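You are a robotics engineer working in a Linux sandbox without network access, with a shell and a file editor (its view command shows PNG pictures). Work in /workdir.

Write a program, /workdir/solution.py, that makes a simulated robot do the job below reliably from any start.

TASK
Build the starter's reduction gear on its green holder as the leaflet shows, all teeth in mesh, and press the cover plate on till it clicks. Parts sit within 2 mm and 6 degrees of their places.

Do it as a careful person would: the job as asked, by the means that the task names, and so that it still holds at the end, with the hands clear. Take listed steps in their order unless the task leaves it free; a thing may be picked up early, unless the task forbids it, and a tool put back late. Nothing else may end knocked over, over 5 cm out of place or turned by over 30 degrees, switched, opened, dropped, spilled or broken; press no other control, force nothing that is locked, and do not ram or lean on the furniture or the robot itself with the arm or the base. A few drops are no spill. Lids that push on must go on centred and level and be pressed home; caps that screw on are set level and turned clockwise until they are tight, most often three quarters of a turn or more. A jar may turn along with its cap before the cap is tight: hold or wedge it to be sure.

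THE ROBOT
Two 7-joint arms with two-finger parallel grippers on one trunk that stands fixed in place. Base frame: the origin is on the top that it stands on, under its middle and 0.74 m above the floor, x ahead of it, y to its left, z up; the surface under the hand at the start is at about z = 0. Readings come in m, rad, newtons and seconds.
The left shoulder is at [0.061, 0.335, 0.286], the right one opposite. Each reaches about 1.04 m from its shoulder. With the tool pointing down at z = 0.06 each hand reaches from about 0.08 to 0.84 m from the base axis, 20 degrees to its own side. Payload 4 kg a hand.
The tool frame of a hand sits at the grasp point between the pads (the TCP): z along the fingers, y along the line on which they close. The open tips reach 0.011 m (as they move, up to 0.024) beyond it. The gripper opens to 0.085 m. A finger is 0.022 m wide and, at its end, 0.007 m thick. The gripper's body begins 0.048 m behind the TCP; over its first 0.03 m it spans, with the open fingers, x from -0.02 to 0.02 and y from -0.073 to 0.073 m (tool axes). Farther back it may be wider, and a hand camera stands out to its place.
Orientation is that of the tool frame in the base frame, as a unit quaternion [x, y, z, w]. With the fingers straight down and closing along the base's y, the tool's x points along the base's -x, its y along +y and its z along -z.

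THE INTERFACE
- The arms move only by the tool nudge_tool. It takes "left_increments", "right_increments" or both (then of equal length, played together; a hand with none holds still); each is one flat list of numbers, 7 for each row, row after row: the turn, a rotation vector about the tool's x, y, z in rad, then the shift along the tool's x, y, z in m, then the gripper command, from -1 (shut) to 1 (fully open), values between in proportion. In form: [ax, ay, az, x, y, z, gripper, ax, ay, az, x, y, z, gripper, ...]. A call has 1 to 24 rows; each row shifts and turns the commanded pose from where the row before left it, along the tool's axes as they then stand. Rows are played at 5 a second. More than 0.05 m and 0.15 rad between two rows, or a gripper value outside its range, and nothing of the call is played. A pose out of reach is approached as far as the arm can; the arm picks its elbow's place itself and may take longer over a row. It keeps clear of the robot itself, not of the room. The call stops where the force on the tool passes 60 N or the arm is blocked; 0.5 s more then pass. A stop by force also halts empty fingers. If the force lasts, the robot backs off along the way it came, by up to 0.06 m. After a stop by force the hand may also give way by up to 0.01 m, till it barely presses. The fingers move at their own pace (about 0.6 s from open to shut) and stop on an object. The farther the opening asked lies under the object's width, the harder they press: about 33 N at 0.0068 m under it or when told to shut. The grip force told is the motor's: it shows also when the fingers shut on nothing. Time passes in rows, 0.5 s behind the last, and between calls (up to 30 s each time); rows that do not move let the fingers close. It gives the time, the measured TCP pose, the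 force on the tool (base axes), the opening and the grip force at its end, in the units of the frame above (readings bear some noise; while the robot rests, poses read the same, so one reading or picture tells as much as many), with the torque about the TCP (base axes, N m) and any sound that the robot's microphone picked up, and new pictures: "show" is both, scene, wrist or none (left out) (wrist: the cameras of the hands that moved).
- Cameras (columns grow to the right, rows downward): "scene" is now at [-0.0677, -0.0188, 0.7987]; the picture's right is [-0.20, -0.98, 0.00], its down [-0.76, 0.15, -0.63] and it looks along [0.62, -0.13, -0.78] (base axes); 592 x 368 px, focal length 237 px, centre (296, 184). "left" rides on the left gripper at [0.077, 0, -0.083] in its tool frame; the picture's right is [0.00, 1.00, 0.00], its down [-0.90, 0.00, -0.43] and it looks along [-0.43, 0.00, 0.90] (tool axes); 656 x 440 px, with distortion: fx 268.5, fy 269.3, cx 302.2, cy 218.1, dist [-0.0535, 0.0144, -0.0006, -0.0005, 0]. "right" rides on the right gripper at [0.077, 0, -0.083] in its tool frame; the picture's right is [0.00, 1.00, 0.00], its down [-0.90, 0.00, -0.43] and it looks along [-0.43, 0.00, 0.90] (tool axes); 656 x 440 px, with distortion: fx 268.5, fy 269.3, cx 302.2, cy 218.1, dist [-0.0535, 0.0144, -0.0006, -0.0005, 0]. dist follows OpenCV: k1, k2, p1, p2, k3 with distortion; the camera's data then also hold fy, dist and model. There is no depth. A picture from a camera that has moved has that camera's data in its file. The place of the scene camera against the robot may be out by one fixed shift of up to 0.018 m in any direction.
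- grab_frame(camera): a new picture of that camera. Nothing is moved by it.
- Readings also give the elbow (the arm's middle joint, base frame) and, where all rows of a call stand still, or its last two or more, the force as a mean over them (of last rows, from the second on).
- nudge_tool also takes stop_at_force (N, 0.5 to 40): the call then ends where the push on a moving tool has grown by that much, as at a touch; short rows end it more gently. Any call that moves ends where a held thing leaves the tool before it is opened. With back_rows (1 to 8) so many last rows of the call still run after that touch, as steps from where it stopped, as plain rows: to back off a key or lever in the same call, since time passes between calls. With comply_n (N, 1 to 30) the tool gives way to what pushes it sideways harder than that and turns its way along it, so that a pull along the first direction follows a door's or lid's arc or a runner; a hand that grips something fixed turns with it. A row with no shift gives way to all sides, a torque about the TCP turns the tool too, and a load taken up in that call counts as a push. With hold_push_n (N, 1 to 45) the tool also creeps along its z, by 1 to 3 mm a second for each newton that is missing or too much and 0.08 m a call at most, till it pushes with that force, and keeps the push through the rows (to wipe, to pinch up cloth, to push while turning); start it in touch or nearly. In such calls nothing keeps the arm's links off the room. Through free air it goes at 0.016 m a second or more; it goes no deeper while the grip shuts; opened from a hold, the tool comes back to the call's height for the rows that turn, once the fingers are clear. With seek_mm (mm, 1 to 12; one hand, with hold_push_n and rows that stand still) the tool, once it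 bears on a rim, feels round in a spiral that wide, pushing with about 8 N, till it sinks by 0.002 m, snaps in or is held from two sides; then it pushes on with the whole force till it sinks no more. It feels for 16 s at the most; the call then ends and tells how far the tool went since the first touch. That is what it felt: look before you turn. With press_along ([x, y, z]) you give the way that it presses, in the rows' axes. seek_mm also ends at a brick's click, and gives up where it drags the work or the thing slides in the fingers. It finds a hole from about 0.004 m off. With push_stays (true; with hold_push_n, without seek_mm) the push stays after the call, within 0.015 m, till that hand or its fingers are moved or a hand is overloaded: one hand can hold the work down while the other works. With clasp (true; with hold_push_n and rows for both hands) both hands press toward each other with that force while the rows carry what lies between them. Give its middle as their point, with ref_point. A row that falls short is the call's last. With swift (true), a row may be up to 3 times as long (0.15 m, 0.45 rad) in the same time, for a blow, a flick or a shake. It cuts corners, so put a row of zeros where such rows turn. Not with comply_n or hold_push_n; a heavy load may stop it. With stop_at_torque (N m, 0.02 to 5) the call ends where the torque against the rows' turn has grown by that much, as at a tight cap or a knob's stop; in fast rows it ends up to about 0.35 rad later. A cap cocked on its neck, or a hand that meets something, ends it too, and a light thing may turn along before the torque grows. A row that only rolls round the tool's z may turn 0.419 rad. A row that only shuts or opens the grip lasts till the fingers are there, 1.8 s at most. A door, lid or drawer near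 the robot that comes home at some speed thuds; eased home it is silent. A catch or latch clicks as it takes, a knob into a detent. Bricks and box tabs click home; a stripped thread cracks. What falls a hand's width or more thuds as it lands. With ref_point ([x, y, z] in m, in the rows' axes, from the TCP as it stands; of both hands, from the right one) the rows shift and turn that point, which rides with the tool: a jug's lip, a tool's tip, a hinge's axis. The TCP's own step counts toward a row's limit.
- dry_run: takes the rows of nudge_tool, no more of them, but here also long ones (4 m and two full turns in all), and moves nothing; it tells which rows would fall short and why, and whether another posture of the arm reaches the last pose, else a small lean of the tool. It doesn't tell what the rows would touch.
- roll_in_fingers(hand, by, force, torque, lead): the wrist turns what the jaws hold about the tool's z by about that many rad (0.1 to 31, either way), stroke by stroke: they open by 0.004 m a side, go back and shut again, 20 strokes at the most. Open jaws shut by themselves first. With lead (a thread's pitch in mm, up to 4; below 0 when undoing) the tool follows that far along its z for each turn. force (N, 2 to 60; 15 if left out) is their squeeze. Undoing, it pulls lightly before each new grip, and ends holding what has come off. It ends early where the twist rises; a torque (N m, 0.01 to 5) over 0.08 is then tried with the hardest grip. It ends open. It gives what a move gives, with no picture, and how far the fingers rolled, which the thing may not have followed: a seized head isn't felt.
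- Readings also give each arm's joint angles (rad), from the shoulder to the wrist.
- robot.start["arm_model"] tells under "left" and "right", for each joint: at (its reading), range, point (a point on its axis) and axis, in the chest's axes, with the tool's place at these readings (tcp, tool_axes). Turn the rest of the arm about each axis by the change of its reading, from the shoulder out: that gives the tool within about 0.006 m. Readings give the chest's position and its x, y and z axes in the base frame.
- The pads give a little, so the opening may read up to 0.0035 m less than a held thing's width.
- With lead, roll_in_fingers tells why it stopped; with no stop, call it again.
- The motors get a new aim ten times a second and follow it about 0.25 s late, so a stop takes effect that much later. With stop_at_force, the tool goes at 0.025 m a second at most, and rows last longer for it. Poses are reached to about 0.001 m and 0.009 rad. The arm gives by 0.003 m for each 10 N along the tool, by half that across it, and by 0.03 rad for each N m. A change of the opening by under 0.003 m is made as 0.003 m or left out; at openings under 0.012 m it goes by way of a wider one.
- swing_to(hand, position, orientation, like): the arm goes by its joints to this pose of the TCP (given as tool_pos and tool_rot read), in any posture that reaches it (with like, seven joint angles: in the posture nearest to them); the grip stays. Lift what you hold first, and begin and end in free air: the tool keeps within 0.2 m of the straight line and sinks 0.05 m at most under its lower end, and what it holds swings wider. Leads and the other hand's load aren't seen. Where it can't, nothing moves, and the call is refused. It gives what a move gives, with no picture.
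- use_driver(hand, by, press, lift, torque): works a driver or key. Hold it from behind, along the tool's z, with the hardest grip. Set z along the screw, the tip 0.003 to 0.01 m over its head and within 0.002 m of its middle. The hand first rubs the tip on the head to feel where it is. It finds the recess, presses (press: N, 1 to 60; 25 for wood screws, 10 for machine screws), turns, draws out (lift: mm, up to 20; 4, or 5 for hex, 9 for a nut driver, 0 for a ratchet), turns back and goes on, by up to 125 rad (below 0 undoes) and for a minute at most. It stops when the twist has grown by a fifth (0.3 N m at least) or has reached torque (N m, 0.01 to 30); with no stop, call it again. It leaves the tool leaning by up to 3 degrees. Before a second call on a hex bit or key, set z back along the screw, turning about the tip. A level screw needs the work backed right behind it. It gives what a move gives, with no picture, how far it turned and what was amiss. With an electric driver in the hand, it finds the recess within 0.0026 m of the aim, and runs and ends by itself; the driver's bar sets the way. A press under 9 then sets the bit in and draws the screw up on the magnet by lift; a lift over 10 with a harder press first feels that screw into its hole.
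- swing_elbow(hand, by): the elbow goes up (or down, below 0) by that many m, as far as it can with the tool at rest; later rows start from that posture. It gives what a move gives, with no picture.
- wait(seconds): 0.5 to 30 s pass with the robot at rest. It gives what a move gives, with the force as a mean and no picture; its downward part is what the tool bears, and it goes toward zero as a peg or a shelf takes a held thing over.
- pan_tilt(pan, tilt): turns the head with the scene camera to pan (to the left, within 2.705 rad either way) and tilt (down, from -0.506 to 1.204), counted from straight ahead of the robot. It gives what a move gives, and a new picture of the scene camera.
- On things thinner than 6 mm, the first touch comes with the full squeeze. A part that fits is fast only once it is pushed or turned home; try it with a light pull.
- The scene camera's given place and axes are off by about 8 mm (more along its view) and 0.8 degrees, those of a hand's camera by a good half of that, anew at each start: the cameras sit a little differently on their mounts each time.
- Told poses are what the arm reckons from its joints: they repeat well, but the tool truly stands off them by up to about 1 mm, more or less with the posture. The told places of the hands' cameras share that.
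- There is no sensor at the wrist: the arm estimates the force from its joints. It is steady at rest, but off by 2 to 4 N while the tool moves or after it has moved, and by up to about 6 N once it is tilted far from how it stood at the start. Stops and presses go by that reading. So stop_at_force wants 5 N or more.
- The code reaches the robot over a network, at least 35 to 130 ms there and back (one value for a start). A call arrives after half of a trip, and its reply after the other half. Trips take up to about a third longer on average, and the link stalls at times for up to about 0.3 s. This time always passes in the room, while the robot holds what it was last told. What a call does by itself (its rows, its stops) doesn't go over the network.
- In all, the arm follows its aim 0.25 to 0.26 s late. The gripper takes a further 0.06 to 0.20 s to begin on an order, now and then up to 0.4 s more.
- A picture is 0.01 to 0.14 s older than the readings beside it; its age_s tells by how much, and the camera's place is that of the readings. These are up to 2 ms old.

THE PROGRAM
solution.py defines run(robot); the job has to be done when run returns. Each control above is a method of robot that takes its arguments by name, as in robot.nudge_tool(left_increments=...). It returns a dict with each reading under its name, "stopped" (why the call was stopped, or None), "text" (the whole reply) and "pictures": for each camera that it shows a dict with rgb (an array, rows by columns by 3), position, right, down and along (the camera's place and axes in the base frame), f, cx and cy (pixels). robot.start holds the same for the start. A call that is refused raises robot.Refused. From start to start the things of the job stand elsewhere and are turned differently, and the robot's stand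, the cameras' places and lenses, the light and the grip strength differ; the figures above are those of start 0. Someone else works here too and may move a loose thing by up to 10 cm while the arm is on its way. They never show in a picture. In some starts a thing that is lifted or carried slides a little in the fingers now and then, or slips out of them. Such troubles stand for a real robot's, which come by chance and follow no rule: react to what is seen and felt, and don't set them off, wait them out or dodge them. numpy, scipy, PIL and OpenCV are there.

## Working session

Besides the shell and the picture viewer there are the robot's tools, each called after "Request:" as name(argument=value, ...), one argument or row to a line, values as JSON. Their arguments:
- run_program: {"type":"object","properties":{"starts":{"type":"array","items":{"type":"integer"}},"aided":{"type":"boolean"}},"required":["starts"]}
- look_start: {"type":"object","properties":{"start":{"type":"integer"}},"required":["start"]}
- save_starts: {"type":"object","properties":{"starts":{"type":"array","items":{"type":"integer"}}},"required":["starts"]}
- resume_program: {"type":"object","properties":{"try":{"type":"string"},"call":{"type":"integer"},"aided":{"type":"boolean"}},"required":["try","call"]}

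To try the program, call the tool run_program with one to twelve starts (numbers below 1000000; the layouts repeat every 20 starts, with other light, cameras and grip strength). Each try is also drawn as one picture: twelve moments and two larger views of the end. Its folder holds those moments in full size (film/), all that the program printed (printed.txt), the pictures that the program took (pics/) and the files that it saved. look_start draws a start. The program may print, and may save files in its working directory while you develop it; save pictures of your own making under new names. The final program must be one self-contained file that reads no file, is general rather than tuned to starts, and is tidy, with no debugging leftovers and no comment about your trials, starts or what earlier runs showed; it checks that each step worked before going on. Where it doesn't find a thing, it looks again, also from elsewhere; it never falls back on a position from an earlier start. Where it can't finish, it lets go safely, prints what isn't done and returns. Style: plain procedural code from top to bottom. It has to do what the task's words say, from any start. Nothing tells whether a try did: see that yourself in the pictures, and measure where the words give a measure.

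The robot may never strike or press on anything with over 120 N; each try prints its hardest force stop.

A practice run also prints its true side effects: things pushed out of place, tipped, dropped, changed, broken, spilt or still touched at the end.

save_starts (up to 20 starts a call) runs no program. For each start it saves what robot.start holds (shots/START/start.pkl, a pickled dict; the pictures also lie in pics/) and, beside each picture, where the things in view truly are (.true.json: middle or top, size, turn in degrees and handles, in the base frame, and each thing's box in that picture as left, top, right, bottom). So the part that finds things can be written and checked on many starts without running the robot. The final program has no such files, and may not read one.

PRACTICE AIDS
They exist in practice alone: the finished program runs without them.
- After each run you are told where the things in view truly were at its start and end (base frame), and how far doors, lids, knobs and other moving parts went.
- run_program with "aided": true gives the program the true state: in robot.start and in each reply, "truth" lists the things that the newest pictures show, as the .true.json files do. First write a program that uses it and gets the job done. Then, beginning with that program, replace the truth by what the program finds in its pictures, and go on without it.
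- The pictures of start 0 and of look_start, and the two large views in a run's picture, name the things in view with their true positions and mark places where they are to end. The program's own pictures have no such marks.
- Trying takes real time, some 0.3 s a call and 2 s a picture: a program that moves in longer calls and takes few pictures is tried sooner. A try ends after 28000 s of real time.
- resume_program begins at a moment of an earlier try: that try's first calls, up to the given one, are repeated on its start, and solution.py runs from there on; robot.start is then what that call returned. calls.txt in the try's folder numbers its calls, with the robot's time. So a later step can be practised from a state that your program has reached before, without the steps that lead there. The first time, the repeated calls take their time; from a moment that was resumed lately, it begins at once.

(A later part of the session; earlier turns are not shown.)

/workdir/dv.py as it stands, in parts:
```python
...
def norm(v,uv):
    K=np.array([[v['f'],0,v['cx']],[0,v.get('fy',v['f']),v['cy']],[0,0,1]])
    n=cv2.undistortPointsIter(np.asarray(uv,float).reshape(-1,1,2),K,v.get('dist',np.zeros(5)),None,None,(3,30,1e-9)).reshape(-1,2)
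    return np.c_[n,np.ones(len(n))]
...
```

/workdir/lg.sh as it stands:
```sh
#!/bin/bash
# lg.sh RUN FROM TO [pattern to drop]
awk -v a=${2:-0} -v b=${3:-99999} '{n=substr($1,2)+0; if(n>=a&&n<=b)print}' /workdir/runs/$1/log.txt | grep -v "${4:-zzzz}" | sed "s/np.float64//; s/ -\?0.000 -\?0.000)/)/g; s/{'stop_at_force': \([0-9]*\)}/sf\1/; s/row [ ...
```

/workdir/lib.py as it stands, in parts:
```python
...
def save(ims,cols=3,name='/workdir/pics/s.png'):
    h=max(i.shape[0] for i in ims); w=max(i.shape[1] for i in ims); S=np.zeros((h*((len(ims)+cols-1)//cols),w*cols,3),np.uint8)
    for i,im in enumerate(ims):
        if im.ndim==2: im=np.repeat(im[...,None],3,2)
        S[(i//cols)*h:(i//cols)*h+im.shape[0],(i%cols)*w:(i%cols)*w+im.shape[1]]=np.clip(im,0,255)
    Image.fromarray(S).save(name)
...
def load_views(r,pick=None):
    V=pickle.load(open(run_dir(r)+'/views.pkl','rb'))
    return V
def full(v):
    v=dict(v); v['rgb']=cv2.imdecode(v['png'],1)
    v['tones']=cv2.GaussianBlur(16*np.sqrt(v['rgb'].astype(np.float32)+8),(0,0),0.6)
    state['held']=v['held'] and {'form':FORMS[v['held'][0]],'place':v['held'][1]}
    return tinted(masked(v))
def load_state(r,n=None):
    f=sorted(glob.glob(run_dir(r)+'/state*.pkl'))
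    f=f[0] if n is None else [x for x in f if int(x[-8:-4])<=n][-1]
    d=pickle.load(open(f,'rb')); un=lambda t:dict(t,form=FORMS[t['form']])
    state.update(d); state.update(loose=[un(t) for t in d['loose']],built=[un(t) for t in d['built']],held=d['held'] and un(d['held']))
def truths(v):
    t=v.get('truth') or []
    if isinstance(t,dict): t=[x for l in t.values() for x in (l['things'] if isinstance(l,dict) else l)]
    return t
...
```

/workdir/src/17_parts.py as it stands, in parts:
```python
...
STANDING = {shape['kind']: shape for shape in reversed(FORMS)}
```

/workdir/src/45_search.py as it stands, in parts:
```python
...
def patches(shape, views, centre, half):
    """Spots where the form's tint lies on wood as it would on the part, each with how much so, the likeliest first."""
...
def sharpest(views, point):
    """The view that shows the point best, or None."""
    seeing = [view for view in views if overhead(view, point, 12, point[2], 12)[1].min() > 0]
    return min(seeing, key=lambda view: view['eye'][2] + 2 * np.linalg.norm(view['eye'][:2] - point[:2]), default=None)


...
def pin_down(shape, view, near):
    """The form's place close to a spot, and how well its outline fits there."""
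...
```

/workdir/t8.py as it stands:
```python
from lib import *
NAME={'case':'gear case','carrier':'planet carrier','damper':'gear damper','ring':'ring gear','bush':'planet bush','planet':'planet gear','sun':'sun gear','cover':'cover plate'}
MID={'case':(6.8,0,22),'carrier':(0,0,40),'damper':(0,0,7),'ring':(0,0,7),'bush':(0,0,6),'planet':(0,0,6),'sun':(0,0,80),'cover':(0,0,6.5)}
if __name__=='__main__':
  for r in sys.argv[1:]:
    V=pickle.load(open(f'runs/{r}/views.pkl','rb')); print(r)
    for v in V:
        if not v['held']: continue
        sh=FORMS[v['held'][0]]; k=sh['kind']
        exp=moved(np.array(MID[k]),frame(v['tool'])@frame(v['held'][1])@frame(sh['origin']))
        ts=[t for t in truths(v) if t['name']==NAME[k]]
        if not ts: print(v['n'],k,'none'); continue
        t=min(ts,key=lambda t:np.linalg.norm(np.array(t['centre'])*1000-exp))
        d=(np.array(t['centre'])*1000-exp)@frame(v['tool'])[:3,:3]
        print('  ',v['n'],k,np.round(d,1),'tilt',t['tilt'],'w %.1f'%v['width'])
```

```bash
cd /workdir && W=260 ./lg.sh 028_start3 160 330 'refine'; awk '$1>=195 && $1<=320' runs/028_start3/joints.txt | cut -c1-200
```

```text
[160] move press_home l (378.5 -28.1 115.8 | 3.662 -0.003 -0.003) e (0.1 -0.6 3.9 | -0.001 -0.003 -0.003) F [-1.7, 0.8, -0.5] w 0.0 sf7  TOUCH
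[162] press True
[164] gear [-0.1   0.08 -0.    0.  ] pin 0.981 damper mark 0.85 seen 1.00
[164] BUILT damper True real 352
[165] choose damper (left, (192.4 -298.0 32.3 | 2.591), 0)
[167] revisit damper (192.4 -298.0 -0.7 | 1.020) -> (damper, (184.4 -299.1 -0.3 | 1.018), (0.7))
[168] DRY left hand would fall short: row 2, 3 (row 2: the arm would meet the robots body; short by 0.051 m and 0.401 rad; another posture of the arm reaches the last pose)
[169] DRY left hand would fall short: row 2, 3, 4 (row 2: the arm would meet the other arm; short by 0.023 m and 0.785 rad; another posture of the arm reaches the last pose)
[170] DRY left hand would fall short: row 1 (row 1: the arm would meet the other arm; short by 0.006 m and 0.0 rad; another posture of the arm reaches the last pose)
[198] choose damper (right, (190.7 -303.0 31.6 | -3.694 -0.600 0.000), 1)
[200] DRY right hand would fall short: row 6, 7, 8 (row 6: the arm would meet the other arm; short by 0.051 m and 0.105 rad; no clear posture reaches the last pose from here)
[201] DRY right hand would fall short: row 7, 8 (row 7: the arm would meet the other arm; short by 0.061 m and 0.192 rad; no clear posture reaches the last pose from here; it does 
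[204] revisit damper (184.4 -299.1 -0.3 | 1.018) -> (damper, (185.3 -299.5 -0.7 | 0.988), (0.7))
[205] choose damper (right, (191.5 -303.5 31.2 | -3.724 -0.600 0.000), 1)
[207] move go r (169.8 -311.8 149.0 | -3.412 -0.540 -0.078) e (-25.2 -0.7 8.2 | 0.093 0.010 -0.078) F [-36.4, -10.3, 22.8] w 19.5 {}  
[208] move go r (163.7 -310.0 155.4 | -3.521 -0.632 -0.031) e (-27.8 -6.5 35.4 | 0.203 -0.032 -0.031) F [0.1, -0.9, -1.6] w 19.5 {}  the arm was blocked (hand on the other arm); the commanded  
[209] set_fingers withdraw r (164.0 -309.9 155.1 | -3.559 -0.646 0.004) e (0.3 0.1 -0.3 | -0.038 -0.015 0.035) F [-2.9, -1.4, 1.4] w 19.9 {}  
[210] move withdraw r (164.3 -310.2 173.4 | -3.572 -0.653 0.014) e (0.6 -0.2 -2.0 | -0.050 -0.022 0.045) F [-3.0, -2.6, -6.2] w 19.9 {}  
[211] grasp None w 19.9 None
[212] DRY right hand would fall short: row 2, 3 (row 2: the arm would meet the other arm; short by 0.07 m and 0.559 rad; no clear posture reaches the last pose from here; it does w
[217] move go r (197.0 -313.3 170.9 | -3.715 -0.026 -0.009) e (-7.5 -1.2 -4.1 | 0.009 -0.026 -0.009) F [-11.1, -14.3, -17.7] w 82.7 {}  
[218] move go r (202.0 -311.7 173.8 | -3.717 -0.009 -0.008) e (-2.5 0.4 -1.2 | 0.007 -0.009 -0.008) F [-14.0, -15.1, -19.5] w 82.3 {}  
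[219] revisit damper (185.3 -299.5 -0.7 | 0.988) -> (damper, (188.9 -301.7 -0.8 | 1.049), (0.7))
[220] DRY right hand would fall short: row 1 (row 1: the arm would meet the other arm; short by 0.016 m and 0.0 rad; another posture of the arm reaches the last pose)
[248] DRY left hand would fall short: row 2, 3 (row 2: the arm would meet the other arm; short by 0.079 m and 0.541 rad; no clear posture reaches the last pose from here; it does w
[250] DRY left hand would fall short: row 1 (row 1: the arm would meet the other arm; short by 0.028 m and 0.0 rad; another posture of the arm reaches the last pose)
[278] choose damper (right, (195.4 -305.4 31.2 | -3.663 -0.600 0.000), 1)
[280] move go r (198.6 -305.8 132.8 | -3.628 -0.524 -0.044) e (3.2 -0.4 12.8 | 0.035 0.076 -0.044) F [-20.2, -4.9, 22.1] w 20.3 {}  
[282] move grasp r (189.1 -303.7 74.9 | -3.602 -0.598 -0.043) e (-6.3 1.7 24.2 | 0.061 0.002 -0.043) F [-4.0, -3.6, -1.7] w 19.9 sf12  TOUCH
[284] move withdraw r (186.0 -303.8 126.9 | -3.645 -0.645 0.009) e (-3.1 -0.1 -8.1 | -0.044 -0.047 0.051) F [-3.8, -6.0, -33.0] w 19.1 {}  
[285] grasp None w 19.1 None
[287] DRY right hand would fall short: row 2, 3, 4, 5, 6, 7 (row 2: the arm would meet the other arm; short by 0.019 m and 0.122 rad; another posture of the arm reaches the last po
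[294] move go r (186.0 -305.5 133.2 | -3.657 -0.579 0.025) e (-15.0 15.8 -41.8 | 0.506 -0.579 0.025) F [0.0, -1.3, -1.1] w 85.0 {}  the force on the tool passed its limit at 60 N (the readings 
[295] DRY right hand would fall short: row 3, 4 (row 3: the arm would meet the other arm; short by 0.019 m and 0.471 rad; no clear posture reaches the last pose from here; it does 
[296] DRY right hand would fall short: row 3, 4 (row 3: the arm would meet the robots body; short by 0.019 m and 0.506 rad; no clear posture reaches the last pose from here; it do
[297] DRY right hand would fall short: row 2, 3, 4 (row 2: the arm would meet the other arm; short by 0.006 m and 0.244 rad; no clear posture reaches the last pose from here; it do
[300] move go r (218.5 -329.1 182.7 | -3.610 -0.222 0.082) e (-42.4 13.9 -42.3 | 0.053 -0.222 0.082) F [-0.3, 2.2, -1.1] w 83.5 {}  the force on the tool passed its limit at 62 N (the reading 
[302] move go r (263.8 -311.7 210.2 | -3.184 -0.020 0.004) e (-8.1 -8.2 -14.8 | -0.021 -0.020 0.004) F [-8.0, -21.6, -37.7] w 81.5 {}  
[303] move go r (264.2 -311.2 211.3 | -3.184 -0.020 0.004) e (-7.7 -7.7 -13.7 | -0.021 -0.020 0.004) F [-6.5, -22.6, -37.4] w 81.5 {}  
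[304] move go r (264.3 -311.2 211.3 | -3.182 -0.020 0.004) e (-7.6 -7.7 -13.7 | -0.019 -0.020 0.004) F [-6.5, -22.6, -37.5] w 81.5 {}  
[306] move go r (226.4 -354.0 222.5 | -4.043 0.052 0.048) e (-5.9 18.5 -2.5 | 0.119 0.052 0.048) F [-0.3, -0.5, -0.9] w 85.0 {}  the arm was blocked (hand on the other arm); the commanded  
[309] revisit damper (188.9 -301.7 -0.8 | 1.049) -> (damper, (183.8 -305.8 -0.8 | 0.646), (0.7))
[311] move go r (161.6 -710.0 205.4 | -3.252 -0.001 -0.012) e (-4.0 0.7 -4.6 | -0.011 -0.001 -0.012) F [0.4, 0.2, -0.5] w 85.0 {}  
[313] choose damper (left, (183.8 -305.8 32.2 | 2.216), 0)
[314] choose damper (left, (419.0 459.2 32.7 | 2.203), 0)
[316] move go l (498.4 203.3 11.0 | 2.300 0.148 0.207) e (73.4 -250.1 -124.0 | 0.110 0.148 0.207) F [-3.0, -1.8, 8.5] w 83.1 {}  the force on the tool passed its limit at 60 N (the reading 
[318] move go l (352.0 492.6 128.3 | 2.700 0.001 0.014) e (2.7 0.7 -6.7 | -0.003 0.001 0.014) F [1.1, -1.0, -1.9] w 85.0 {}  
[319] revisit damper (419.0 459.2 -0.3 | 0.632) -> (damper, (444.6 580.0 -0.3 | 1.576), (0.65))
[320] choose damper (left, (444.6 580.0 32.7 | 3.147), 0)
[322] revisit damper (444.6 580.0 -0.3 | 1.576) -> (damper, (444.6 588.1 -0.3 | 1.242), (0.65))
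[323] choose damper (left, (444.6 588.1 32.7 | 2.813), 0)
[326] move grasp l (444.3 588.1 51.8 | 2.814 -0.004 0.003) e (-0.3 0.0 -0.4 | 0.002 -0.004 0.003) F [1.0, -1.3, 0.0] w 19.9 sf12  
[327] move grasp l (445.3 589.2 36.6 | 2.859 0.003 -0.007) e (0.5 1.0 4.2 | 0.000 0.003 -0.007) F [-0.4, -0.6, 8.4] w 19.9 sf9  
[328] move grasp l (445.3 590.1 36.3 | 2.861 0.005 -0.011) e (0.5 1.9 3.9 | 0.002 0.005 -0.011) F [-1.3, 0.2, 13.6] w 20.3 sf9  
[329] move grasp l (445.5 590.6 36.2 | 2.855 0.001 -0.010) e (0.7 2.4 3.8 | -0.003 0.001 -0.010) F [-2.6, 2.0, 18.8] w 20.7 sf9  
199 ELBOW right [-0.62  0.41  0.94  1.84 -0.37  1.08  1.59] [-1.06  0.31  0.31  1.83 -0.11  1.02  1.32] [ 0.  -0.1  0.1] None 4.7000000000000455
204 r go (232.6 -394.1 205.2 | -1.091 -0.000 -0.004) [-0.66 -0.16 -0.25  2.36 -0.04  0.94  2.48] [ 0.   -0.29  0.7 ]
207 r go (169.8 -311.8 149.0 | -3.412 -0.540 -0.078) [-0.77  0.36 -0.72  2.36  0.04  1.01 -0.3 ] [ 0.16 -0.44  0.68]
208 r go (163.7 -310.0 155.4 | -3.521 -0.632 -0.031) [-0.73  0.41 -0.66  2.33  0.02  1.08 -0.37] [ 0.18 -0.45  0.67]
209 r withdraw (164.0 -309.9 155.1 | -3.559 -0.646 0.004) [-0.71  0.42 -0.65  2.32  0.02  1.09 -0.41] [ 0.18 -0.44  0.67]
210 r withdraw (164.3 -310.2 173.4 | -3.572 -0.653 0.014) [-0.74  0.38 -0.68  2.29  0.    1.17 -0.41] [ 0.17 -0.44  0.68]
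211 r withdraw (165.1 -310.2 174.5 | -3.525 -0.637 -0.026) [-0.77  0.36 -0.69  2.3  -0.    1.16 -0.35] [ 0.16 -0.43  0.68]
217 r go (197.0 -313.3 170.9 | -3.715 -0.026 -0.009) [-0.84 -0.26 -0.68  2.52 -0.24  0.86 -0.23] [-0.02 -0.25  0.69]
218 r go (202.0 -311.7 173.8 | -3.717 -0.009 -0.008) [-0.86 -0.28 -0.7   2.51 -0.25  0.87 -0.24] [-0.02 -0.24  0.69]
219 r go (203.6 -311.8 173.9 | -3.719 -0.002 -0.001) [-0.86 -0.28 -0.72  2.51 -0.25  0.87 -0.25] [-0.02 -0.24  0.69]
280 r go (198.6 -305.8 132.8 | -3.628 -0.524 -0.044) [-0.86  0.48 -0.83  2.33  0.09  0.94 -0.56] [ 0.18 -0.48  0.66]
281 r go (193.2 -304.4 121.8 | -3.649 -0.599 -0.006) [-0.79  0.57 -0.78  2.31  0.12  0.95 -0.61] [ 0.21 -0.49  0.64]
282 r grasp (189.1 -303.7 74.9 | -3.602 -0.598 -0.043) [-0.74  0.71 -0.7   2.37  0.24  0.77 -0.65] [ 0.26 -0.52  0.61]
283 r withdraw (188.8 -303.4 75.3 | -3.607 -0.601 -0.034) [-0.73  0.71 -0.7   2.36  0.24  0.78 -0.66] [ 0.26 -0.52  0.61]
284 r withdraw (186.0 -303.8 126.9 | -3.645 -0.645 0.009) [-0.79  0.58 -0.78  2.3   0.12  0.99 -0.62] [ 0.22 -0.5   0.64]
285 r withdraw (187.0 -303.3 133.0 | -3.614 -0.608 -0.019) [-0.81  0.54 -0.81  2.31  0.11  0.99 -0.58] [ 0.2  -0.49  0.65]
286 ELBOW right [-0.81  0.54 -0.81  2.31  0.11  0.99 -0.58] [-0.63  0.46 -0.55  2.32 -0.02  0.98 -0.4 ] [ 0.4  0.2 -0.4] None 1.3999999999999773
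294 r go (186.0 -305.5 133.2 | -3.657 -0.579 0.025) [-0.62  0.43 -0.55  2.33 -0.    0.97 -0.46] [ 0.2  -0.44  0.67]
300 r go (218.5 -329.1 182.7 | -3.610 -0.222 0.082) [-0.67  0.05 -0.65  2.32  0.01  1.02 -0.45] [ 0.07 -0.34  0.71]
302 r go (263.8 -311.7 210.2 | -3.184 -0.020 0.004) [-0.62 -0.11 -0.63  2.29 -0.07  0.97 -0.  ] [ 0.01 -0.31  0.7 ]
303 r go (264.2 -311.2 211.3 | -3.184 -0.020 0.004) [-0.62 -0.11 -0.63  2.28 -0.07  0.97 -0.  ] [ 0.01 -0.3   0.7 ]
304 r go (264.3 -311.2 211.3 | -3.182 -0.020 0.004) [-0.62 -0.11 -0.63  2.28 -0.07  0.97  0.  ] [ 0.01 -0.3   0.7 ]
306 r go (226.4 -354.0 222.5 | -4.043 0.052 0.048) [-0.87 -0.3  -0.6   2.34 -0.12  1.04 -0.56] [-0.03 -0.24  0.69]
309 r go (185.5 -384.1 224.8 | -4.777 -0.017 -0.002) [-1.09 -0.37 -0.39  2.39 -0.17  1.11 -0.84] [-0.02 -0.2   0.68]
311 r go (161.6 -710.0 205.4 | -3.252 -0.001 -0.012) [-1.31  0.32  0.01  1.82 -0.    1.01  1.21] [ 0.09 -0.46  0.69]
312 r go (164.9 -710.2 210.1 | -3.244 -0.000 -0.004) [-1.3   0.31  0.    1.82 -0.    1.02  1.2 ] [ 0.09 -0.46  0.69]
316 l go (498.4 203.3 11.0 | 2.300 0.148 0.207) [-0.14  0.84 -0.38  1.81  0.06  0.56  0.69] [0.37 0.38 0.57]
318 l go (352.0 492.6 128.3 | 2.700 0.001 0.014) [-0.68  0.35 -0.21  2.12  0.1   0.69  0.85] [0.17 0.42 0.68]
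319 l go (349.1 491.8 135.6 | 2.700 -0.003 0.005) [-0.68  0.33 -0.2   2.12  0.1   0.71  0.85] [0.16 0.42 0.69]
```

```bash
cd /workdir && awk '$1>=160 && $1<=320' runs/028_start3/joints.txt | grep -v '^[0-9]* r ' | cut -c1-200; sed -n '165,172p;196,200p;246,250p;310,317p' runs/028_start3/calls.txt | cut -c1-400
```

```text
160 l press_home (378.5 -28.1 115.8 | 3.662 -0.003 -0.003) [ 0.99  0.62  0.23  1.67 -0.18  0.88 -1.21] [0.2  0.13 0.63]
161 l withdraw (378.6 -28.3 115.8 | 3.662 -0.003 -0.003) [ 0.99  0.62  0.23  1.67 -0.18  0.88 -1.21] [0.2  0.13 0.63]
162 l withdraw (378.6 -27.6 136.2 | 3.662 -0.003 -0.003) [ 0.99  0.58  0.24  1.65 -0.17  0.93 -1.21] [0.19 0.14 0.64]
164 l go (314.2 -14.2 135.1 | 3.662 0.002 0.001) [ 1.1   0.49  0.24  1.84 -0.15  0.83 -1.31] [0.15 0.15 0.66]
167 l go (154.4 -230.9 135.1 | 2.093 0.006 -0.001) [ 1.31  0.77 -0.18  1.29  0.15  1.09 -0.46] [0.14 0.05 0.59]
199 ELBOW right [-0.62  0.41  0.94  1.84 -0.37  1.08  1.59] [-1.06  0.31  0.31  1.83 -0.11  1.02  1.32] [ 0.  -0.1  0.1] None 4.7000000000000455
286 ELBOW right [-0.81  0.54 -0.81  2.31  0.11  0.99 -0.58] [-0.63  0.46 -0.55  2.32 -0.02  0.98 -0.4 ] [ 0.4  0.2 -0.4] None 1.3999999999999773
316 l go (498.4 203.3 11.0 | 2.300 0.148 0.207) [-0.14  0.84 -0.38  1.81  0.06  0.56  0.69] [0.37 0.38 0.57]
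318 l go (352.0 492.6 128.3 | 2.700 0.001 0.014) [-0.68  0.35 -0.21  2.12  0.1   0.69  0.85] [0.17 0.42 0.68]
319 l go (349.1 491.8 135.6 | 2.700 -0.003 0.005) [-0.68  0.33 -0.2   2.12  0.1   0.71  0.85] [0.16 0.42 0.69]
165 292.8 s dry_run
166 292.9 s dry_run
167 296.4 s nudge_tool
168 296.8 s dry_run
169 296.8 s dry_run
170 296.9 s dry_run
171 297.0 s dry_run
172 297.1 s dry_run
196 298.9 s dry_run
197 298.9 s dry_run
198 299.0 s dry_run
199 301.1 s swing_elbow
200 301.1 s dry_run
246 324.3 s dry_run
247 324.3 s dry_run
248 324.4 s dry_run
249 324.4 s dry_run
250 324.5 s dry_run
310 352.0 s dry_run
311 355.4 s nudge_tool
312 356.5 s nudge_tool
313 356.5 s dry_run
314 356.6 s dry_run
315 356.7 s dry_run
316 361.0 s nudge_tool
317 361.1 s dry_run
```

```bash
cd /workdir && for r in 026_start1 026_start18 026_start8 026_start9 028_start3 028_start9; do echo $r $(grep BUILT runs/$r/log.txt | tail -1) $(stat -c '%y' runs/$r/log.txt | cut -c12-19) $(stat -c '%y' runs/$r/state00*.pkl | head -1| cut -c12-19); done; W=200 ./lg.sh 028_start9 0 999 'DRY\|refine\|move grasp\|choose\|revisit' | cut -c1-170 | tail -90; grep -h -o "the arm was blocked.*" runs/028_start3/log.txt | head -2; cat tab.py
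```

```text
026_start1 [946 1827s] BUILT sun False real 2750 13:13:18 12:30:47
026_start18 [383 847s] BUILT case False real 1145 12:46:33 12:30:40
026_start8 [326 712s] BUILT carrier False real 905 12:42:32 12:30:04
026_start9 [361 805s] BUILT carrier False real 992 12:43:59 12:30:38
028_start3 [944 1226s] BUILT sun False real 1764 14:07:06 13:40:04
028_start9 [512 799s] BUILT cover True real 1218 13:58:01 13:40:24
[196] insert True (-0.9 1.0 5.7 | 0.004 0.026 -0.001)
[200] move press_home l (377.8 -3.3 127.6 | 2.620 -0.006 -0.000) e (-0.6 -0.2 0.3 | -0.002 -0.006 -0.000) F [0.4, 0.8, -0.9] w 0.0 sf8  
[201] move press_home l (378.3 -3.6 115.8 | 2.622 -0.006 -0.000) e (-0.1 -0.5 4.5 | 0.000 -0.006 -0.000) F [0.0, 0.0, -1.5] w 0.0 sf7  TOUCH
[203] press True
[205] gear [-0.14 -0.2  -0.    0.01] pin 1.094 damper mark 2.45 seen 1.00
[205] BUILT damper True real 521
[220] grasp None w 70.4 (0.7 0.0 -25.1 | 3.142 0.001 0.000)
[227] move insert r (356.4 -38.8 108.1 | -2.083 0.003 0.002) e (-0.2 0.1 0.1 | -0.001 0.003 0.002) F [2.4, -1.0, 1.0] w 70.4 sf6  
[227] insert True (-0.2 0.1 6.3 | -0.001 0.003 0.002)
[231] move press_home r (356.3 -39.4 122.3 | -2.083 0.002 -0.003) e (0.1 0.1 0.1 | -0.000 0.002 -0.003) F [0.3, 0.0, 0.1] w 58.4 sf8  
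[232] move press_home r (356.1 -39.9 110.6 | -2.083 0.001 -0.002) e (-0.1 -0.4 4.4 | -0.000 0.001 -0.002) F [-0.4, 1.7, 1.7] w 58.4 sf7  TOUCH
[234] press True
[236] gear [-0.13  0.01  0.    0.01] pin 1.100 ring mark 2.36 seen 1.00
[236] BUILT ring True real 585
[247] grasp None w 10.8 (-0.5 0.0 -31.5 | 2.094 0.000 -0.001)
[253] move insert r (364.7 -22.9 116.9 | -2.094 0.002 0.004) e (0.2 0.2 0.6 | 0.000 0.001 0.004) F [1.1, 1.1, 0.5] w 10.8 sf6  
[253] insert True (0.2 0.2 9.6 | 0.000 0.001 0.004)
[257] move press_home r (364.2 -22.2 126.5 | -2.094 0.002 0.004) e (-0.6 0.4 -0.0 | 0.000 0.002 0.004) F [1.2, -1.3, 1.4] w 0.0 sf8  
[258] move press_home r (364.9 -22.0 114.8 | -2.094 0.001 -0.006) e (0.1 0.6 4.3 | 0.000 0.001 -0.006) F [-0.2, 1.6, 1.3] w 0.0 sf7  TOUCH
[260] press True
[262] gear [-0.07 -0.1   0.    0.01] pin 1.105 bush mark 1.64 seen 1.00
[262] BUILT bush True real 637
[273] grasp None w 10.8 (0.2 0.0 -31.7 | 3.142 0.006 0.000)
[280] move insert r (337.7 -40.3 116.8 | -3.140 -0.000 0.004) e (0.1 0.2 0.5 | 0.002 -0.006 0.004) F [-0.6, 1.5, -0.3] w 10.8 sf6  
[280] insert True (0.1 0.2 9.3 | 0.002 -0.006 0.004)
[284] move press_home r (337.7 -40.6 126.7 | -3.140 -0.000 0.004) e (0.1 -0.1 0.2 | 0.001 -0.000 0.004) F [1.1, -0.8, 1.9] w 0.0 sf8  
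[285] move press_home r (338.2 -40.0 113.9 | -3.142 0.004 -0.008) e (0.6 0.5 3.4 | -0.001 0.004 -0.008) F [0.2, 0.4, 2.4] w 0.0 sf7  TOUCH
[287] press True
[289] gear [-0.03 -0.15  0.    0.01] pin 1.097 bush mark 4.00 seen 1.00
[289] BUILT bush True real 701
[308] grasp None w 22.8 None
[320] grasp None w 10.8 (-11.2 -0.0 -30.3 | 3.142 -0.595 0.000)
[325] move put_down r (244.3 65.6 36.1 | -3.139 -0.595 -0.001) e (0.4 0.1 -0.0 | 0.002 0.000 -0.001) F [0.4, -0.2, -0.7] w 10.8 sf9  
[326] move put_down r (244.7 66.2 30.9 | -3.139 -0.595 -0.003) e (0.8 0.7 1.8 | 0.003 0.000 -0.003) F [-2.0, 0.7, 1.2] w 10.8 sf6  
[328] PUT DOWN
[339] grasp None w 10.8 (0.3 0.0 -31.3 | 3.142 0.006 0.000)
[345] move insert r (367.0 -54.8 116.4 | -3.142 0.002 0.000) e (0.3 0.4 0.1 | -0.000 -0.004 0.000) F [0.2, 0.6, 1.7] w 10.8 sf6  
[345] insert True (0.3 0.4 9.3 | -0.000 -0.004 0.000)
[349] move press_home r (366.5 -54.8 126.3 | -3.140 0.002 0.000) e (-0.0 0.4 -0.2 | 0.001 0.002 0.000) F [-1.2, 0.3, 0.1] w 0.0 sf8  
[350] move press_home r (366.8 -54.8 114.8 | -3.140 0.002 0.000) e (0.3 0.4 4.3 | 0.001 0.002 0.000) F [0.2, 0.8, 2.5] w 0.0 sf7  TOUCH
[352] press True
[354] gear [0.41 0.05 0.   0.  ] pin 1.092 bush mark 1.59 seen 1.00
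[354] BUILT bush True real 825
[365] grasp None w 24.4 (-0.5 0.0 -31.2 | 3.142 -0.006 0.000)
[372] move insert r (365.2 -23.1 116.7 | -3.038 -0.006 -0.000) e (0.0 -0.4 0.8 | -0.002) F [-0.3, 1.3, 1.7] w 24.4 sf6  
[372] insert True (0.0 -0.4 9.7 | -0.002)
[376] move press_home r (365.3 -23.1 126.2 | -3.038 0.002 0.004) e (-0.1 -0.5 -0.3 | -0.001 0.002 0.004) F [-0.5, 0.6, -0.3] w 0.0 sf8  
[377] move press_home r (366.0 -22.5 114.9 | -3.038 0.002 -0.004) e (0.6 0.1 4.4 | -0.001 0.002 -0.004) F [-0.9, 0.7, 4.2] w 0.0 sf7  TOUCH
[379] press True
[381] gear [ 0.34 -0.    0.    0.  ] pin 1.104 planet mark 3.85 seen 1.00
[381] BUILT planet True real 890
[389] move go l (446.2 18.4 149.9 | 3.172 -0.006 -0.008) e (-0.9 -0.9 -3.9 | 0.005 -0.006 -0.008) F [0.4, -0.1, -0.8] w 85.2 {}  
[398] grasp None w 24.4 (0.1 -0.0 -31.7 | -2.793 0.004 0.001)
[406] move insert l (339.0 -41.9 116.4 | 2.871 0.004 -0.001) e (0.4 -0.9 0.2 | -0.002 -0.000 -0.001) F [0.3, -0.3, 0.4] w 24.4 sf6  
[406] insert True (0.4 -0.9 8.7 | -0.002 -0.000 -0.001)
[410] move press_home l (338.3 -41.0 126.8 | 2.871 0.004 -0.001) e (-0.3 0.0 0.0 | -0.001 0.004 -0.001) F [-0.7, -1.2, -0.3] w 0.0 sf8  
[411] move press_home l (339.0 -41.4 114.3 | 2.871 -0.004 0.001) e (0.4 -0.4 3.5 | -0.001 -0.004 0.001) F [-0.7, 0.7, 0.2] w 0.0 sf7  TOUCH
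[413] press True
[415] gear [ 0.08 -0.25  0.    0.  ] pin 1.134 planet mark 1.89 seen 1.00
[415] BUILT planet True real 981
[426] grasp None w 24.4 (0.3 -0.0 -30.9 | -2.793 -0.001 -0.001)
[435] move insert l (368.6 -55.7 116.1 | 2.824) e (0.5 -0.0 -0.1 | -0.001 0.002 0.000) F [-1.5, -0.8, -1.3] w 24.4 sf6  
[435] insert True (0.5 -0.0 9.1 | -0.001 0.002 0.000)
[439] move press_home l (367.9 -55.9 126.7 | 2.824 0.002 -0.000) e (0.1 -0.3 -0.1 | -0.001 0.002 -0.000) F [-0.8, 0.3, -1.4] w 0.0 sf8  
[440] move press_home l (367.9 -55.6 114.1 | 2.824 0.002 0.002) e (0.1 -0.0 3.3 | -0.001 0.002 0.002) F [-0.2, 1.0, 4.5] w 0.0 sf7  
[441] move press_home l (368.1 -55.9 114.4 | 2.824 -0.007 -0.007) e (0.3 -0.3 3.6 | -0.001 -0.007 -0.007) F [0.4, 0.4, 0.1] w 0.0 sf7  TOUCH
[443] press True
[445] gear [ 0.18 -0.2   0.    0.  ] pin 1.099 planet mark 2.19 seen 1.00
[445] BUILT planet True real 1057
[456] grasp None w 11.6 (-0.2 0.0 -109.2 | -2.793 0.002 0.001)
[463] move insert l (356.9 -39.9 134.2 | 2.792 0.004 0.001) e (0.1 0.1 6.4 | -0.001 0.003 0.001) F [-1.1, 0.8, -1.0] w 11.6 sf6  TOUCH
[464] move insert l (357.2 -40.3 134.2 | 2.794 0.000 0.002) e (0.4 -0.3 6.4 | 0.001 -0.001 0.002) F [-1.3, 0.7, -1.0] w 11.6 sf6  TOUCH
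[465] bear_down insert l (357.5 -40.8 122.2 | 2.792 -0.002 0.002) e (0.3 -0.5 -12.0 | -0.002 -0.002 0.000) F [-1.1, 0.2, -1.5] w 11.6 {hold_push_n: 8, seek_mm: 3}  it san
[466] insert True (0.6 -1.3 5.3 | -0.001 -0.001 0.002)
[470] move press_home l (357.0 -40.3 150.1 | 2.792 0.000 0.002) e (-0.2 -0.2 -0.2 | 0.000 0.000 0.002) F [-0.7, 0.7, -0.9] w 0.0 sf8  
[471] move press_home l (357.5 -40.5 138.7 | 2.792 0.000 0.002) e (0.3 -0.4 4.4 | 0.000 0.000 0.002) F [-0.1, 1.6, 0.1] w 0.0 sf7  TOUCH
[473] press True
[475] gear [ 0.02 -0.21  0.    0.  ] pin 1.149 sun mark 0.93 seen 1.00
[475] BUILT sun True real 1140
[491] grasp None w 31.6 (-0.4 0.0 -29.3 | 3.142 -0.004 0.000)
[500] move insert r (355.9 -39.5 125.0 | -3.138 -0.004 -0.000) e (-0.2 0.0 -0.1 | 0.004) F [0.4, 0.2, -1.3] w 31.6 sf6  
[500] insert True (-0.2 0.0 4.9 | 0.004)
[504] move press_home r (356.5 -39.6 139.9 | -3.138 -0.004 -0.000) e (0.1 -0.1 -0.3 | 0.005 -0.004 -0.000) F [-1.6, 0.4, 0.8] w 18.0 sf8  
[505] move press_home r (355.9 -39.4 130.2 | -3.148 -0.004 -0.002) e (-0.5 0.1 6.0 | -0.005 -0.004 -0.002) F [0.0, 0.1, 2.5] w 18.0 sf7  TOUCH
[506] bear_down press_home r (356.2 -39.1 130.0 | -3.148 -0.000 -0.002) e (0.3 0.3 -0.2 | -0.000 0.004 -0.000) F [-2.7, -1.7, 14.9] w 18.0 {hold_push_n: 15}  
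[507] bear_down press_home r (356.1 -38.7 128.8 | -3.148 0.004 -0.000) e (-0.1 0.4 -1.2 | -0.000 0.004 0.002) F [-3.8, -3.8, 25.1] w 18.8 {hold_push_n: 25}  snap
[509] move withdraw r (357.1 -39.2 138.2 | -3.148 0.002 -0.000) e (1.0 -0.5 -10.6 | 0.000 -0.002 0.000) F [-1.0, 0.0, -1.3] w 18.0 {}  
[510] press True
[512] gear [ 0.13 -0.09  0.    0.  ] pin 1.149 cover mark 1.56 seen 1.00
[512] BUILT cover True real 1218
the arm was blocked (hand on the other arm); the commanded  
the arm was blocked (hand on the other arm); the commanded  
import json,collections
for s in range(20):
    th={}
    for c in ['scene','left','right']:
        for t in json.load(open(f'shots/{s}/pics/000_{c}.true.json'))['things']:
            th[(t['name'],tuple(t['centre']))]=t
    print('---',s)
    for k in sorted(th):
        t=th[k]; print('  ',t['name'],t['centre'],t['size'],t['yaw'],t['tilt'],{a:b for a,b in t.items() if a not in('name','centre','size','yaw','tilt','box','foot_top_z')})
```

```bash
cd /workdir && python t8.py 028_start3 028_start9; grep -h -o "the arm was blocked.*" runs/028_start3/printed.txt runs/028_start3/*.txt | head -3; ls runs/028_start3 runs/028_start3/pics | head -40; grep -h "gear \[" runs/028_start3/log.txt
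```

```text
028_start3
   68 case [-0.5  0.7  0.5] tilt 0 w 8.2
   97 carrier [0.  0.4 0. ] tilt 0 w 51.9
   123 damper [0.2 0.1 1.2] tilt 2 w 8.6
   154 damper [-0.2 -0.8  1.4] tilt 3 w 8.6
   521 damper [0.  0.1 1.5] tilt 3 w 8.6
   622 ring [ 5.4 -0.   1.2] tilt 0 w 70.6
   650 bush [0.4 0.7 0.7] tilt 1 w 10.9
   678 bush [-0.1  0.3  0.6] tilt 0 w 10.9
   705 bush [0.4 0.5 0.9] tilt 1 w 10.9
   733 planet [0.3 0.6 1.4] tilt 1 w 24.6
   759 planet [0.5 0.3 1.4] tilt 0 w 24.6
   788 planet [0.3 0.6 1. ] tilt 1 w 24.6
028_start9
   83 case [-0.4 -0.7  1. ] tilt 0 w 8.0
   114 carrier [1.4 0.3 1.6] tilt 2 w 51.6
   140 damper [0.  0.1 2.2] tilt 2 w 8.4
   166 damper [ 0.7 -0.1  1.4] tilt 2 w 8.4
   192 damper [-0.   0.8  1.5] tilt 3 w 8.4
   226 ring [ 2.7 -3.6  0.7] tilt 1 w 70.4
   252 bush [0.3 0.3 1.9] tilt 0 w 10.8
   279 bush [-0.1  0.8  2.1] tilt 0 w 10.8
   344 bush [-0.7  0.7  0.8] tilt 1 w 10.8
   371 planet [0.6 0.9 0.9] tilt 0 w 24.4
   405 planet [0.6 0.1 1.6] tilt 0 w 24.4
   434 planet [0.3 0.4 0.6] tilt 0 w 24.4
   462 sun [0.2 0.6 0.6] tilt 0 w 11.6
   499 cover [-0.6  0.4  2.6] tilt 0 w 31.6
the arm was blocked (hand on the other arm); the commanded  
the arm was blocked (hand on the other arm); the commanded  
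the arm was blocked (hand on the other arm); the commanded  
runs/028_start3:
calls.txt
film
film.png
joints.txt
log.txt
pics
printed.txt
solution.py
state0048.pkl
state0079.pkl
state0107.pkl
state0133.pkl
state0164.pkl
state0398.pkl
state0534.pkl
state0632.pkl
state0660.pkl
state0689.pkl
state0716.pkl
state0743.pkl
state0770.pkl
state0798.pkl
state0894.pkl
state0944.pkl
views.pkl

runs/028_start3/pics:
000_left.json
000_left.png
000_right.json
000_right.png
000_scene.json
000_scene.png
010_left.json
010_left.png
012_left.json
012_left.png
014_left.json
014_left.png
[79 172s]  gear [ 0.06 -0.13  0.    0.  ] pin 0.000 case mark 3.40 seen 1.00
[107 210s]  gear [0.03 0.01 0.   0.  ] pin 0.000 carrier mark 2.13 seen 1.00
[133 243s]  gear [ 0.05  0.07  0.   -0.  ] pin 0.987 damper mark 2.19 seen 1.00
[164 291s]  gear [-0.1   0.08 -0.    0.  ] pin 0.981 damper mark 0.85 seen 1.00
[534 631s]  gear [ 0.16  0.06 -0.    0.  ] pin 1.061 damper mark 2.28 seen 1.00
[632 728s]  gear [0.09 0.12 0.   0.  ] pin 0.985 ring mark 2.25 seen 1.00
[660 764s]  gear [-0.01  0.16  0.    0.  ] pin 0.954 bush mark 1.58 seen 1.00
[689 801s]  gear [0.07 0.33 0.   0.  ] pin 1.010 bush mark 2.71 seen 1.00
[716 837s]  gear [0.04 0.15 0.   0.  ] pin 0.970 bush mark 1.15 seen 1.00
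[743 871s]  gear [0.06 0.17 0.   0.  ] pin 0.980 planet mark 1.80 seen 1.00
[770 907s]  gear [0.1  0.15 0.   0.  ] pin 0.961 planet mark 1.95 seen 1.00
[798 944s]  gear [0.   0.08 0.   0.  ] pin 1.002 planet mark 1.93 seen 1.00
```

```bash
cd /workdir && W=200 ./lg.sh 028_start3 318 610 'DRY\|move' | cut -c1-200; cat > t12.py <<'E'
from lib import *
V=load_views('028_start3'); load_state('028_start3',164)
ims=[]
for v in V:
    if v['n'] in (110,111,112,113,114,167,319,322,326) :
        f=full(v); ims.append(f['rgb']); print(v['n'],v['who'])
save(ims[:4],2)
E
python t12.py
```

```text
[319] revisit damper (419.0 459.2 -0.3 | 0.632) -> (damper, (444.6 580.0 -0.3 | 1.576), (0.65))
[320] choose damper (left, (444.6 580.0 32.7 | 3.147), 0)
[322] revisit damper (444.6 580.0 -0.3 | 1.576) -> (damper, (444.6 588.1 -0.3 | 1.242), (0.65))
[323] choose damper (left, (444.6 588.1 32.7 | 2.813), 0)
[326] refine 1 (1.0 0.3 0.1 | -0.004) 0.47
[326] refine 2 (0.2 0.1 -0.3 | 0.046) 0.47
[332] grasp None w 19.9 None
[334] revisit damper (444.8 588.2 -0.6 | 1.287) -> (damper, (441.2 586.2 -0.3 | 2.244), (0.65))
[335] choose damper (left, (441.2 586.2 32.7 | 3.814), 0)
[338] refine 1 (1.7 0.1 0.0 | 0.080) 0.5
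[338] refine 2 (0.2 -0.2 -0.2 | 0.045) 0.46
[342] grasp None w 19.9 None
[344] revisit damper (441.4 586.0 -0.5 | 2.289) -> (damper, (441.7 585.4 -0.3 | 3.063), (0.65))
[345] choose damper (left, (441.7 585.4 32.7 | 4.634), 0)
[348] refine 1 (0.0 -2.1 0.0 | 0.251) 0.37
[350] grasp None w 20.3 None
[398] STOCK {left: array([356.93,   9.6 ,  -0.31,  -0.  ]), right: array([356.78,  10.33,  -0.73,   0.  ])} [452.78 284.28   0.     1.8 ] [546.78  95.46   0.    -0.06]
[398] ring(286,367)0.88 bush(432,97)0.76 bush(474,-89)0.75 bush(171,16)0.65 bush(251,501)0.63 planet(382,107)0.98 planet(263,-73)0.86 planet(259,21)0.80 planet(357,478)0.59 sun(448,286)0.46 sun(328,37
[401] choose damper (left, (192.1 -298.0 32.3 | 2.623), 0)
[405] revisit damper (192.1 -298.0 -0.7 | 1.053) -> (damper, (184.7 -299.1 -0.3 | 1.017), (0.71))
[436] choose damper (right, (191.0 -303.0 31.6 | -3.695 -0.600 0.000), 1)
[442] revisit damper (184.7 -299.1 -0.3 | 1.017) -> (damper, (185.1 -299.4 -0.7 | 0.973), (0.71))
[443] choose damper (right, (191.3 -303.5 31.2 | -3.739 -0.600 0.000), 1)
[448] grasp None w 20.3 None
[455] revisit damper (185.1 -299.4 -0.7 | 0.973) -> (damper, (188.8 -301.2 -0.8 | 1.018), (0.71))
[489] choose damper (right, (195.1 -305.1 31.2 | -3.694 -0.600 0.000), 1)
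[493] refine 1 (0.5 -0.2 -0.1 | -0.047) 0.61
[493] refine 2 (-0.1 0.0 -0.4 | 0.013) 0.76
[497] grasp None w 8.6 (-11.9 -0.0 -30.6 | -1.571 -0.000 -0.597)
[505] PUT DOWN
[506] choose damper (right, (166.7 115.2 32.3 | -3.142), 0)
[508] revisit damper (166.7 115.2 -0.7 | 1.571) -> (damper, (162.3 115.5 -0.7 | 1.556), 1.0)
[509] choose damper (right, (162.3 115.5 32.3 | -3.157), 0)
[512] refine 1 (0.7 0.1 0.1 | 0.006) 0.84
[512] refine 2 (0.1 0.1 -0.5 | 0.002) 0.78
[516] grasp None w 8.6 (0.2 0.0 -33.0 | -1.571)
[524] bear_down insert r (379.0 47.1 116.5 | -3.649 -0.012 -0.013) e (0.2 -1.1 -3.7 | 0.015 -0.015 -0.019) F [0.8, -0.3, 0.3] w 8.2 {hold_push_n: 8, seek_mm: 3}  it sank and bears again, or is held fr
[525] insert True (0.8 -0.4 6.2 | 0.015 -0.014 -0.013)
[532] press True
[534] gear [ 0.16  0.06 -0.    0.  ] pin 1.061 damper mark 2.28 seen 1.00
[534] BUILT damper True real 870
[538] choose ring (left, (286.3 366.9 24.9 | 3.253), 0)
[542] revisit ring (286.3 366.9 0.1 | 1.158) -> (ring, (285.7 367.3 0.2 | 1.160), (0.88))
[549] choose ring (right, (286.3 367.3 25.7 | -3.029 0.300 0.000), 1)
[552] revisit ring (285.7 367.3 0.2 | 1.160) -> (ring, (285.1 367.5 0.1 | 1.161), (0.88))
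[587] choose ring (right, (285.7 367.6 25.5 | -3.028 0.300 0.000), 1)
[590] refine 1 (1.1 0.1 -0.2 | -0.001) 0.82
[590] refine 2 (0.3 0.0 -1.1 | 0.001) 0.74
[594] grasp None w 70.6 (8.3 0.0 -24.7 | -2.075 0.147 0.260)
[602] PUT DOWN
[603] choose ring (right, (166.7 150.2 24.0 | -2.618), 0)
[605] revisit ring (166.7 150.2 -0.7 | 1.571) -> (ring, (166.4 150.7 -0.0 | 1.572), 1.0)
[606] choose ring (right, (166.4 150.7 24.8 | -2.617), 0)
[609] refine 1 (0.5 0.3 -0.5 | -0.006) 0.82
[609] refine 2 (0.2 0.1 -0.8 | -0.000) 0.82
110 ['look', 'look_down', 'fetch', 'build_in']
114 ['grasp', 'g', 'fetch', 'build_in']
167 ['look', 'look_down', 'fetch', 'build_in']
319 ['look', 'look_down', 'fetch', 'build_in']
322 ['look', 'look_down', 'fetch', 'build_in']
326 ['grasp', 'g', 'fetch', 'build_in']
```

View /workdir/pics/s.png

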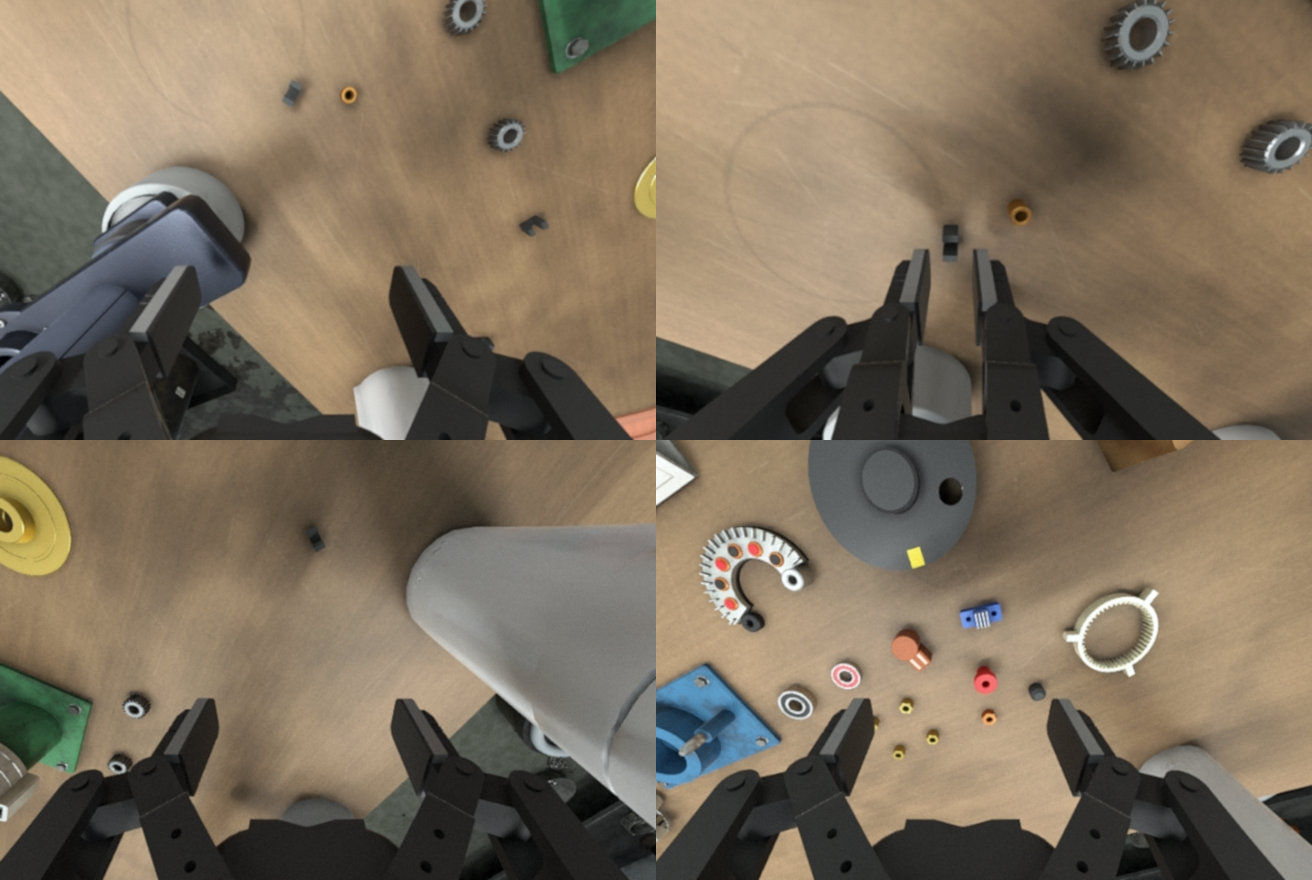

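```bash
cd /workdir && cat > t13.py <<'E'
# true vs false candidates in close views
from lib import *
import collections
from t8 import NAME
out=collections.defaultdict(list)
kinds=sys.argv[1].split(',')
for r in sys.argv[2:]:
    V=load_views(r); load_state(r)
    for v in V:
        if v['who'][1]!='look_down' or v['who'][2]!='fetch' or v['tool'][2]>180: continue
        f=full(v); T=truths(v)
        for k in kinds:
            sh=STANDING[k]
            for share,near in patches(sh,[f],f['eye'],130):
                if not sharpest([f],np.r_[near,sh['level']]): continue
                place,sure=pin_down(sh,f,near)
                if sure*min(1,share/0.75)**0.5<0.4: continue
                t=min(T,key=lambda t:np.linalg.norm(np.array(t['centre'][:2])*1000-place[:2])) if T else None
                d=np.linalg.norm(np.array(t['centre'][:2])*1000-place[:2]) if t else 999
                nm=t['name'] if d<30 else 'none'
                ok=nm==NAME[k] and d<4 and t['tilt']<10 and t['centre'][2]<0.02
                out[k,ok].append((round(sure,2),round(share,2),round(np.linalg.norm(place[:2]-f['eye'][:2])),nm,r,v['n'],place))
pickle.dump(dict(out),open('/tmp/cands.pkl','wb'))
for (k,ok),l in sorted(out.items()):
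    l.sort(key=lambda x:x[0]*min(1,x[1]/0.75)**0.5*(1 if ok else -1))
    print(k,ok,len(l),'median',np.median([x[0] for x in l]),np.median([x[1] for x in l]))
    for x in l[:10]: print('    ',*x[:6])
E
time python t13.py damper,bush,planet 026_start1 026_start8 026_start9 026_start18 028_start3 028_start9 2>&1 | sed 's/np.float[0-9]*//g'
```

```text
bush False 3 median 0.44 0.75
     0.44 0.75 139 none 028_start9 265
     0.56 0.43 162 housing nut 028_start3 319
     0.42 0.79 130 sun gear 028_start9 153
bush True 26 median 0.705 0.985
     0.73 0.5 68 planet bush 028_start3 82
     0.6 1.0 3 planet bush 028_start3 635
     0.6 1.0 3 planet bush 028_start3 635
     0.6 1.0 4 planet bush 028_start3 663
     0.6 1.0 4 planet bush 028_start3 663
     0.65 1.0 4 planet bush 028_start3 692
     0.65 1.0 4 planet bush 028_start3 692
     0.66 0.92 117 planet bush 026_start8 226
     0.67 1.0 3 planet bush 028_start9 239
     0.68 1.0 3 planet bush 028_start9 331
damper False 162 median 0.59 0.72
     0.91 1.0 95 gear damper 028_start3 219
     0.91 1.0 95 gear damper 028_start3 219
     0.9 1.0 94 gear damper 028_start3 455
     0.9 1.0 94 gear damper 028_start3 455
     0.9 1.0 94 gear damper 028_start3 455
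     0.91 0.73 153 gear damper 028_start3 141
     0.84 1.0 108 gear damper 028_start9 153
     0.84 1.0 108 gear damper 028_start9 153
     0.84 1.0 108 gear damper 028_start9 153
     0.84 1.0 108 gear damper 028_start9 153
damper True 118 median 0.8 1.0
     0.72 1.0 8 gear damper 028_start3 110
     0.72 1.0 8 gear damper 028_start3 110
     0.72 1.0 8 gear damper 028_start3 110
     0.72 1.0 8 gear damper 028_start3 110
     0.72 1.0 8 gear damper 028_start3 110
     0.72 1.0 8 gear damper 028_start3 110
     0.73 1.0 8 gear damper 028_start3 110
     0.78 1.0 8 gear damper 028_start3 141
     0.78 1.0 8 gear damper 028_start3 141
     0.78 1.0 8 gear damper 028_start3 141
planet False 59 median 0.57 0.61
     0.98 0.69 12 none 028_start3 334
     0.98 0.66 37 none 028_start3 322
     0.91 0.7 59 small rectifier 028_start3 334
     0.85 0.76 73 none 028_start3 322
     0.91 0.46 141 none 028_start3 319
     0.68 0.75 41 sun gear 028_start3 816
     0.68 0.65 6 sun gear 028_start3 930
     0.67 0.65 4 sun gear 028_start3 835
     0.65 0.63 30 sun gear 028_start3 804
     0.61 0.71 42 sun gear 028_start3 912
planet True 25 median 0.89 0.94
     0.63 0.95 155 planet gear 026_start8 127
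     0.67 0.93 155 planet gear 026_start8 326
     0.67 0.79 150 planet gear 028_start3 719
     0.68 0.99 161 planet gear 028_start3 110
     0.7 0.93 156 planet gear 026_start8 226
     0.75 0.7 156 planet gear 028_start3 605
     0.74 0.99 149 planet gear 028_start3 51
     0.75 0.96 125 planet gear 028_start3 692
     0.82 0.94 128 planet gear 026_start9 311
     0.83 0.93 102 planet gear 028_start9 239
real	1m53.153s
user	1m52.419s
sys	0m0.342s
```

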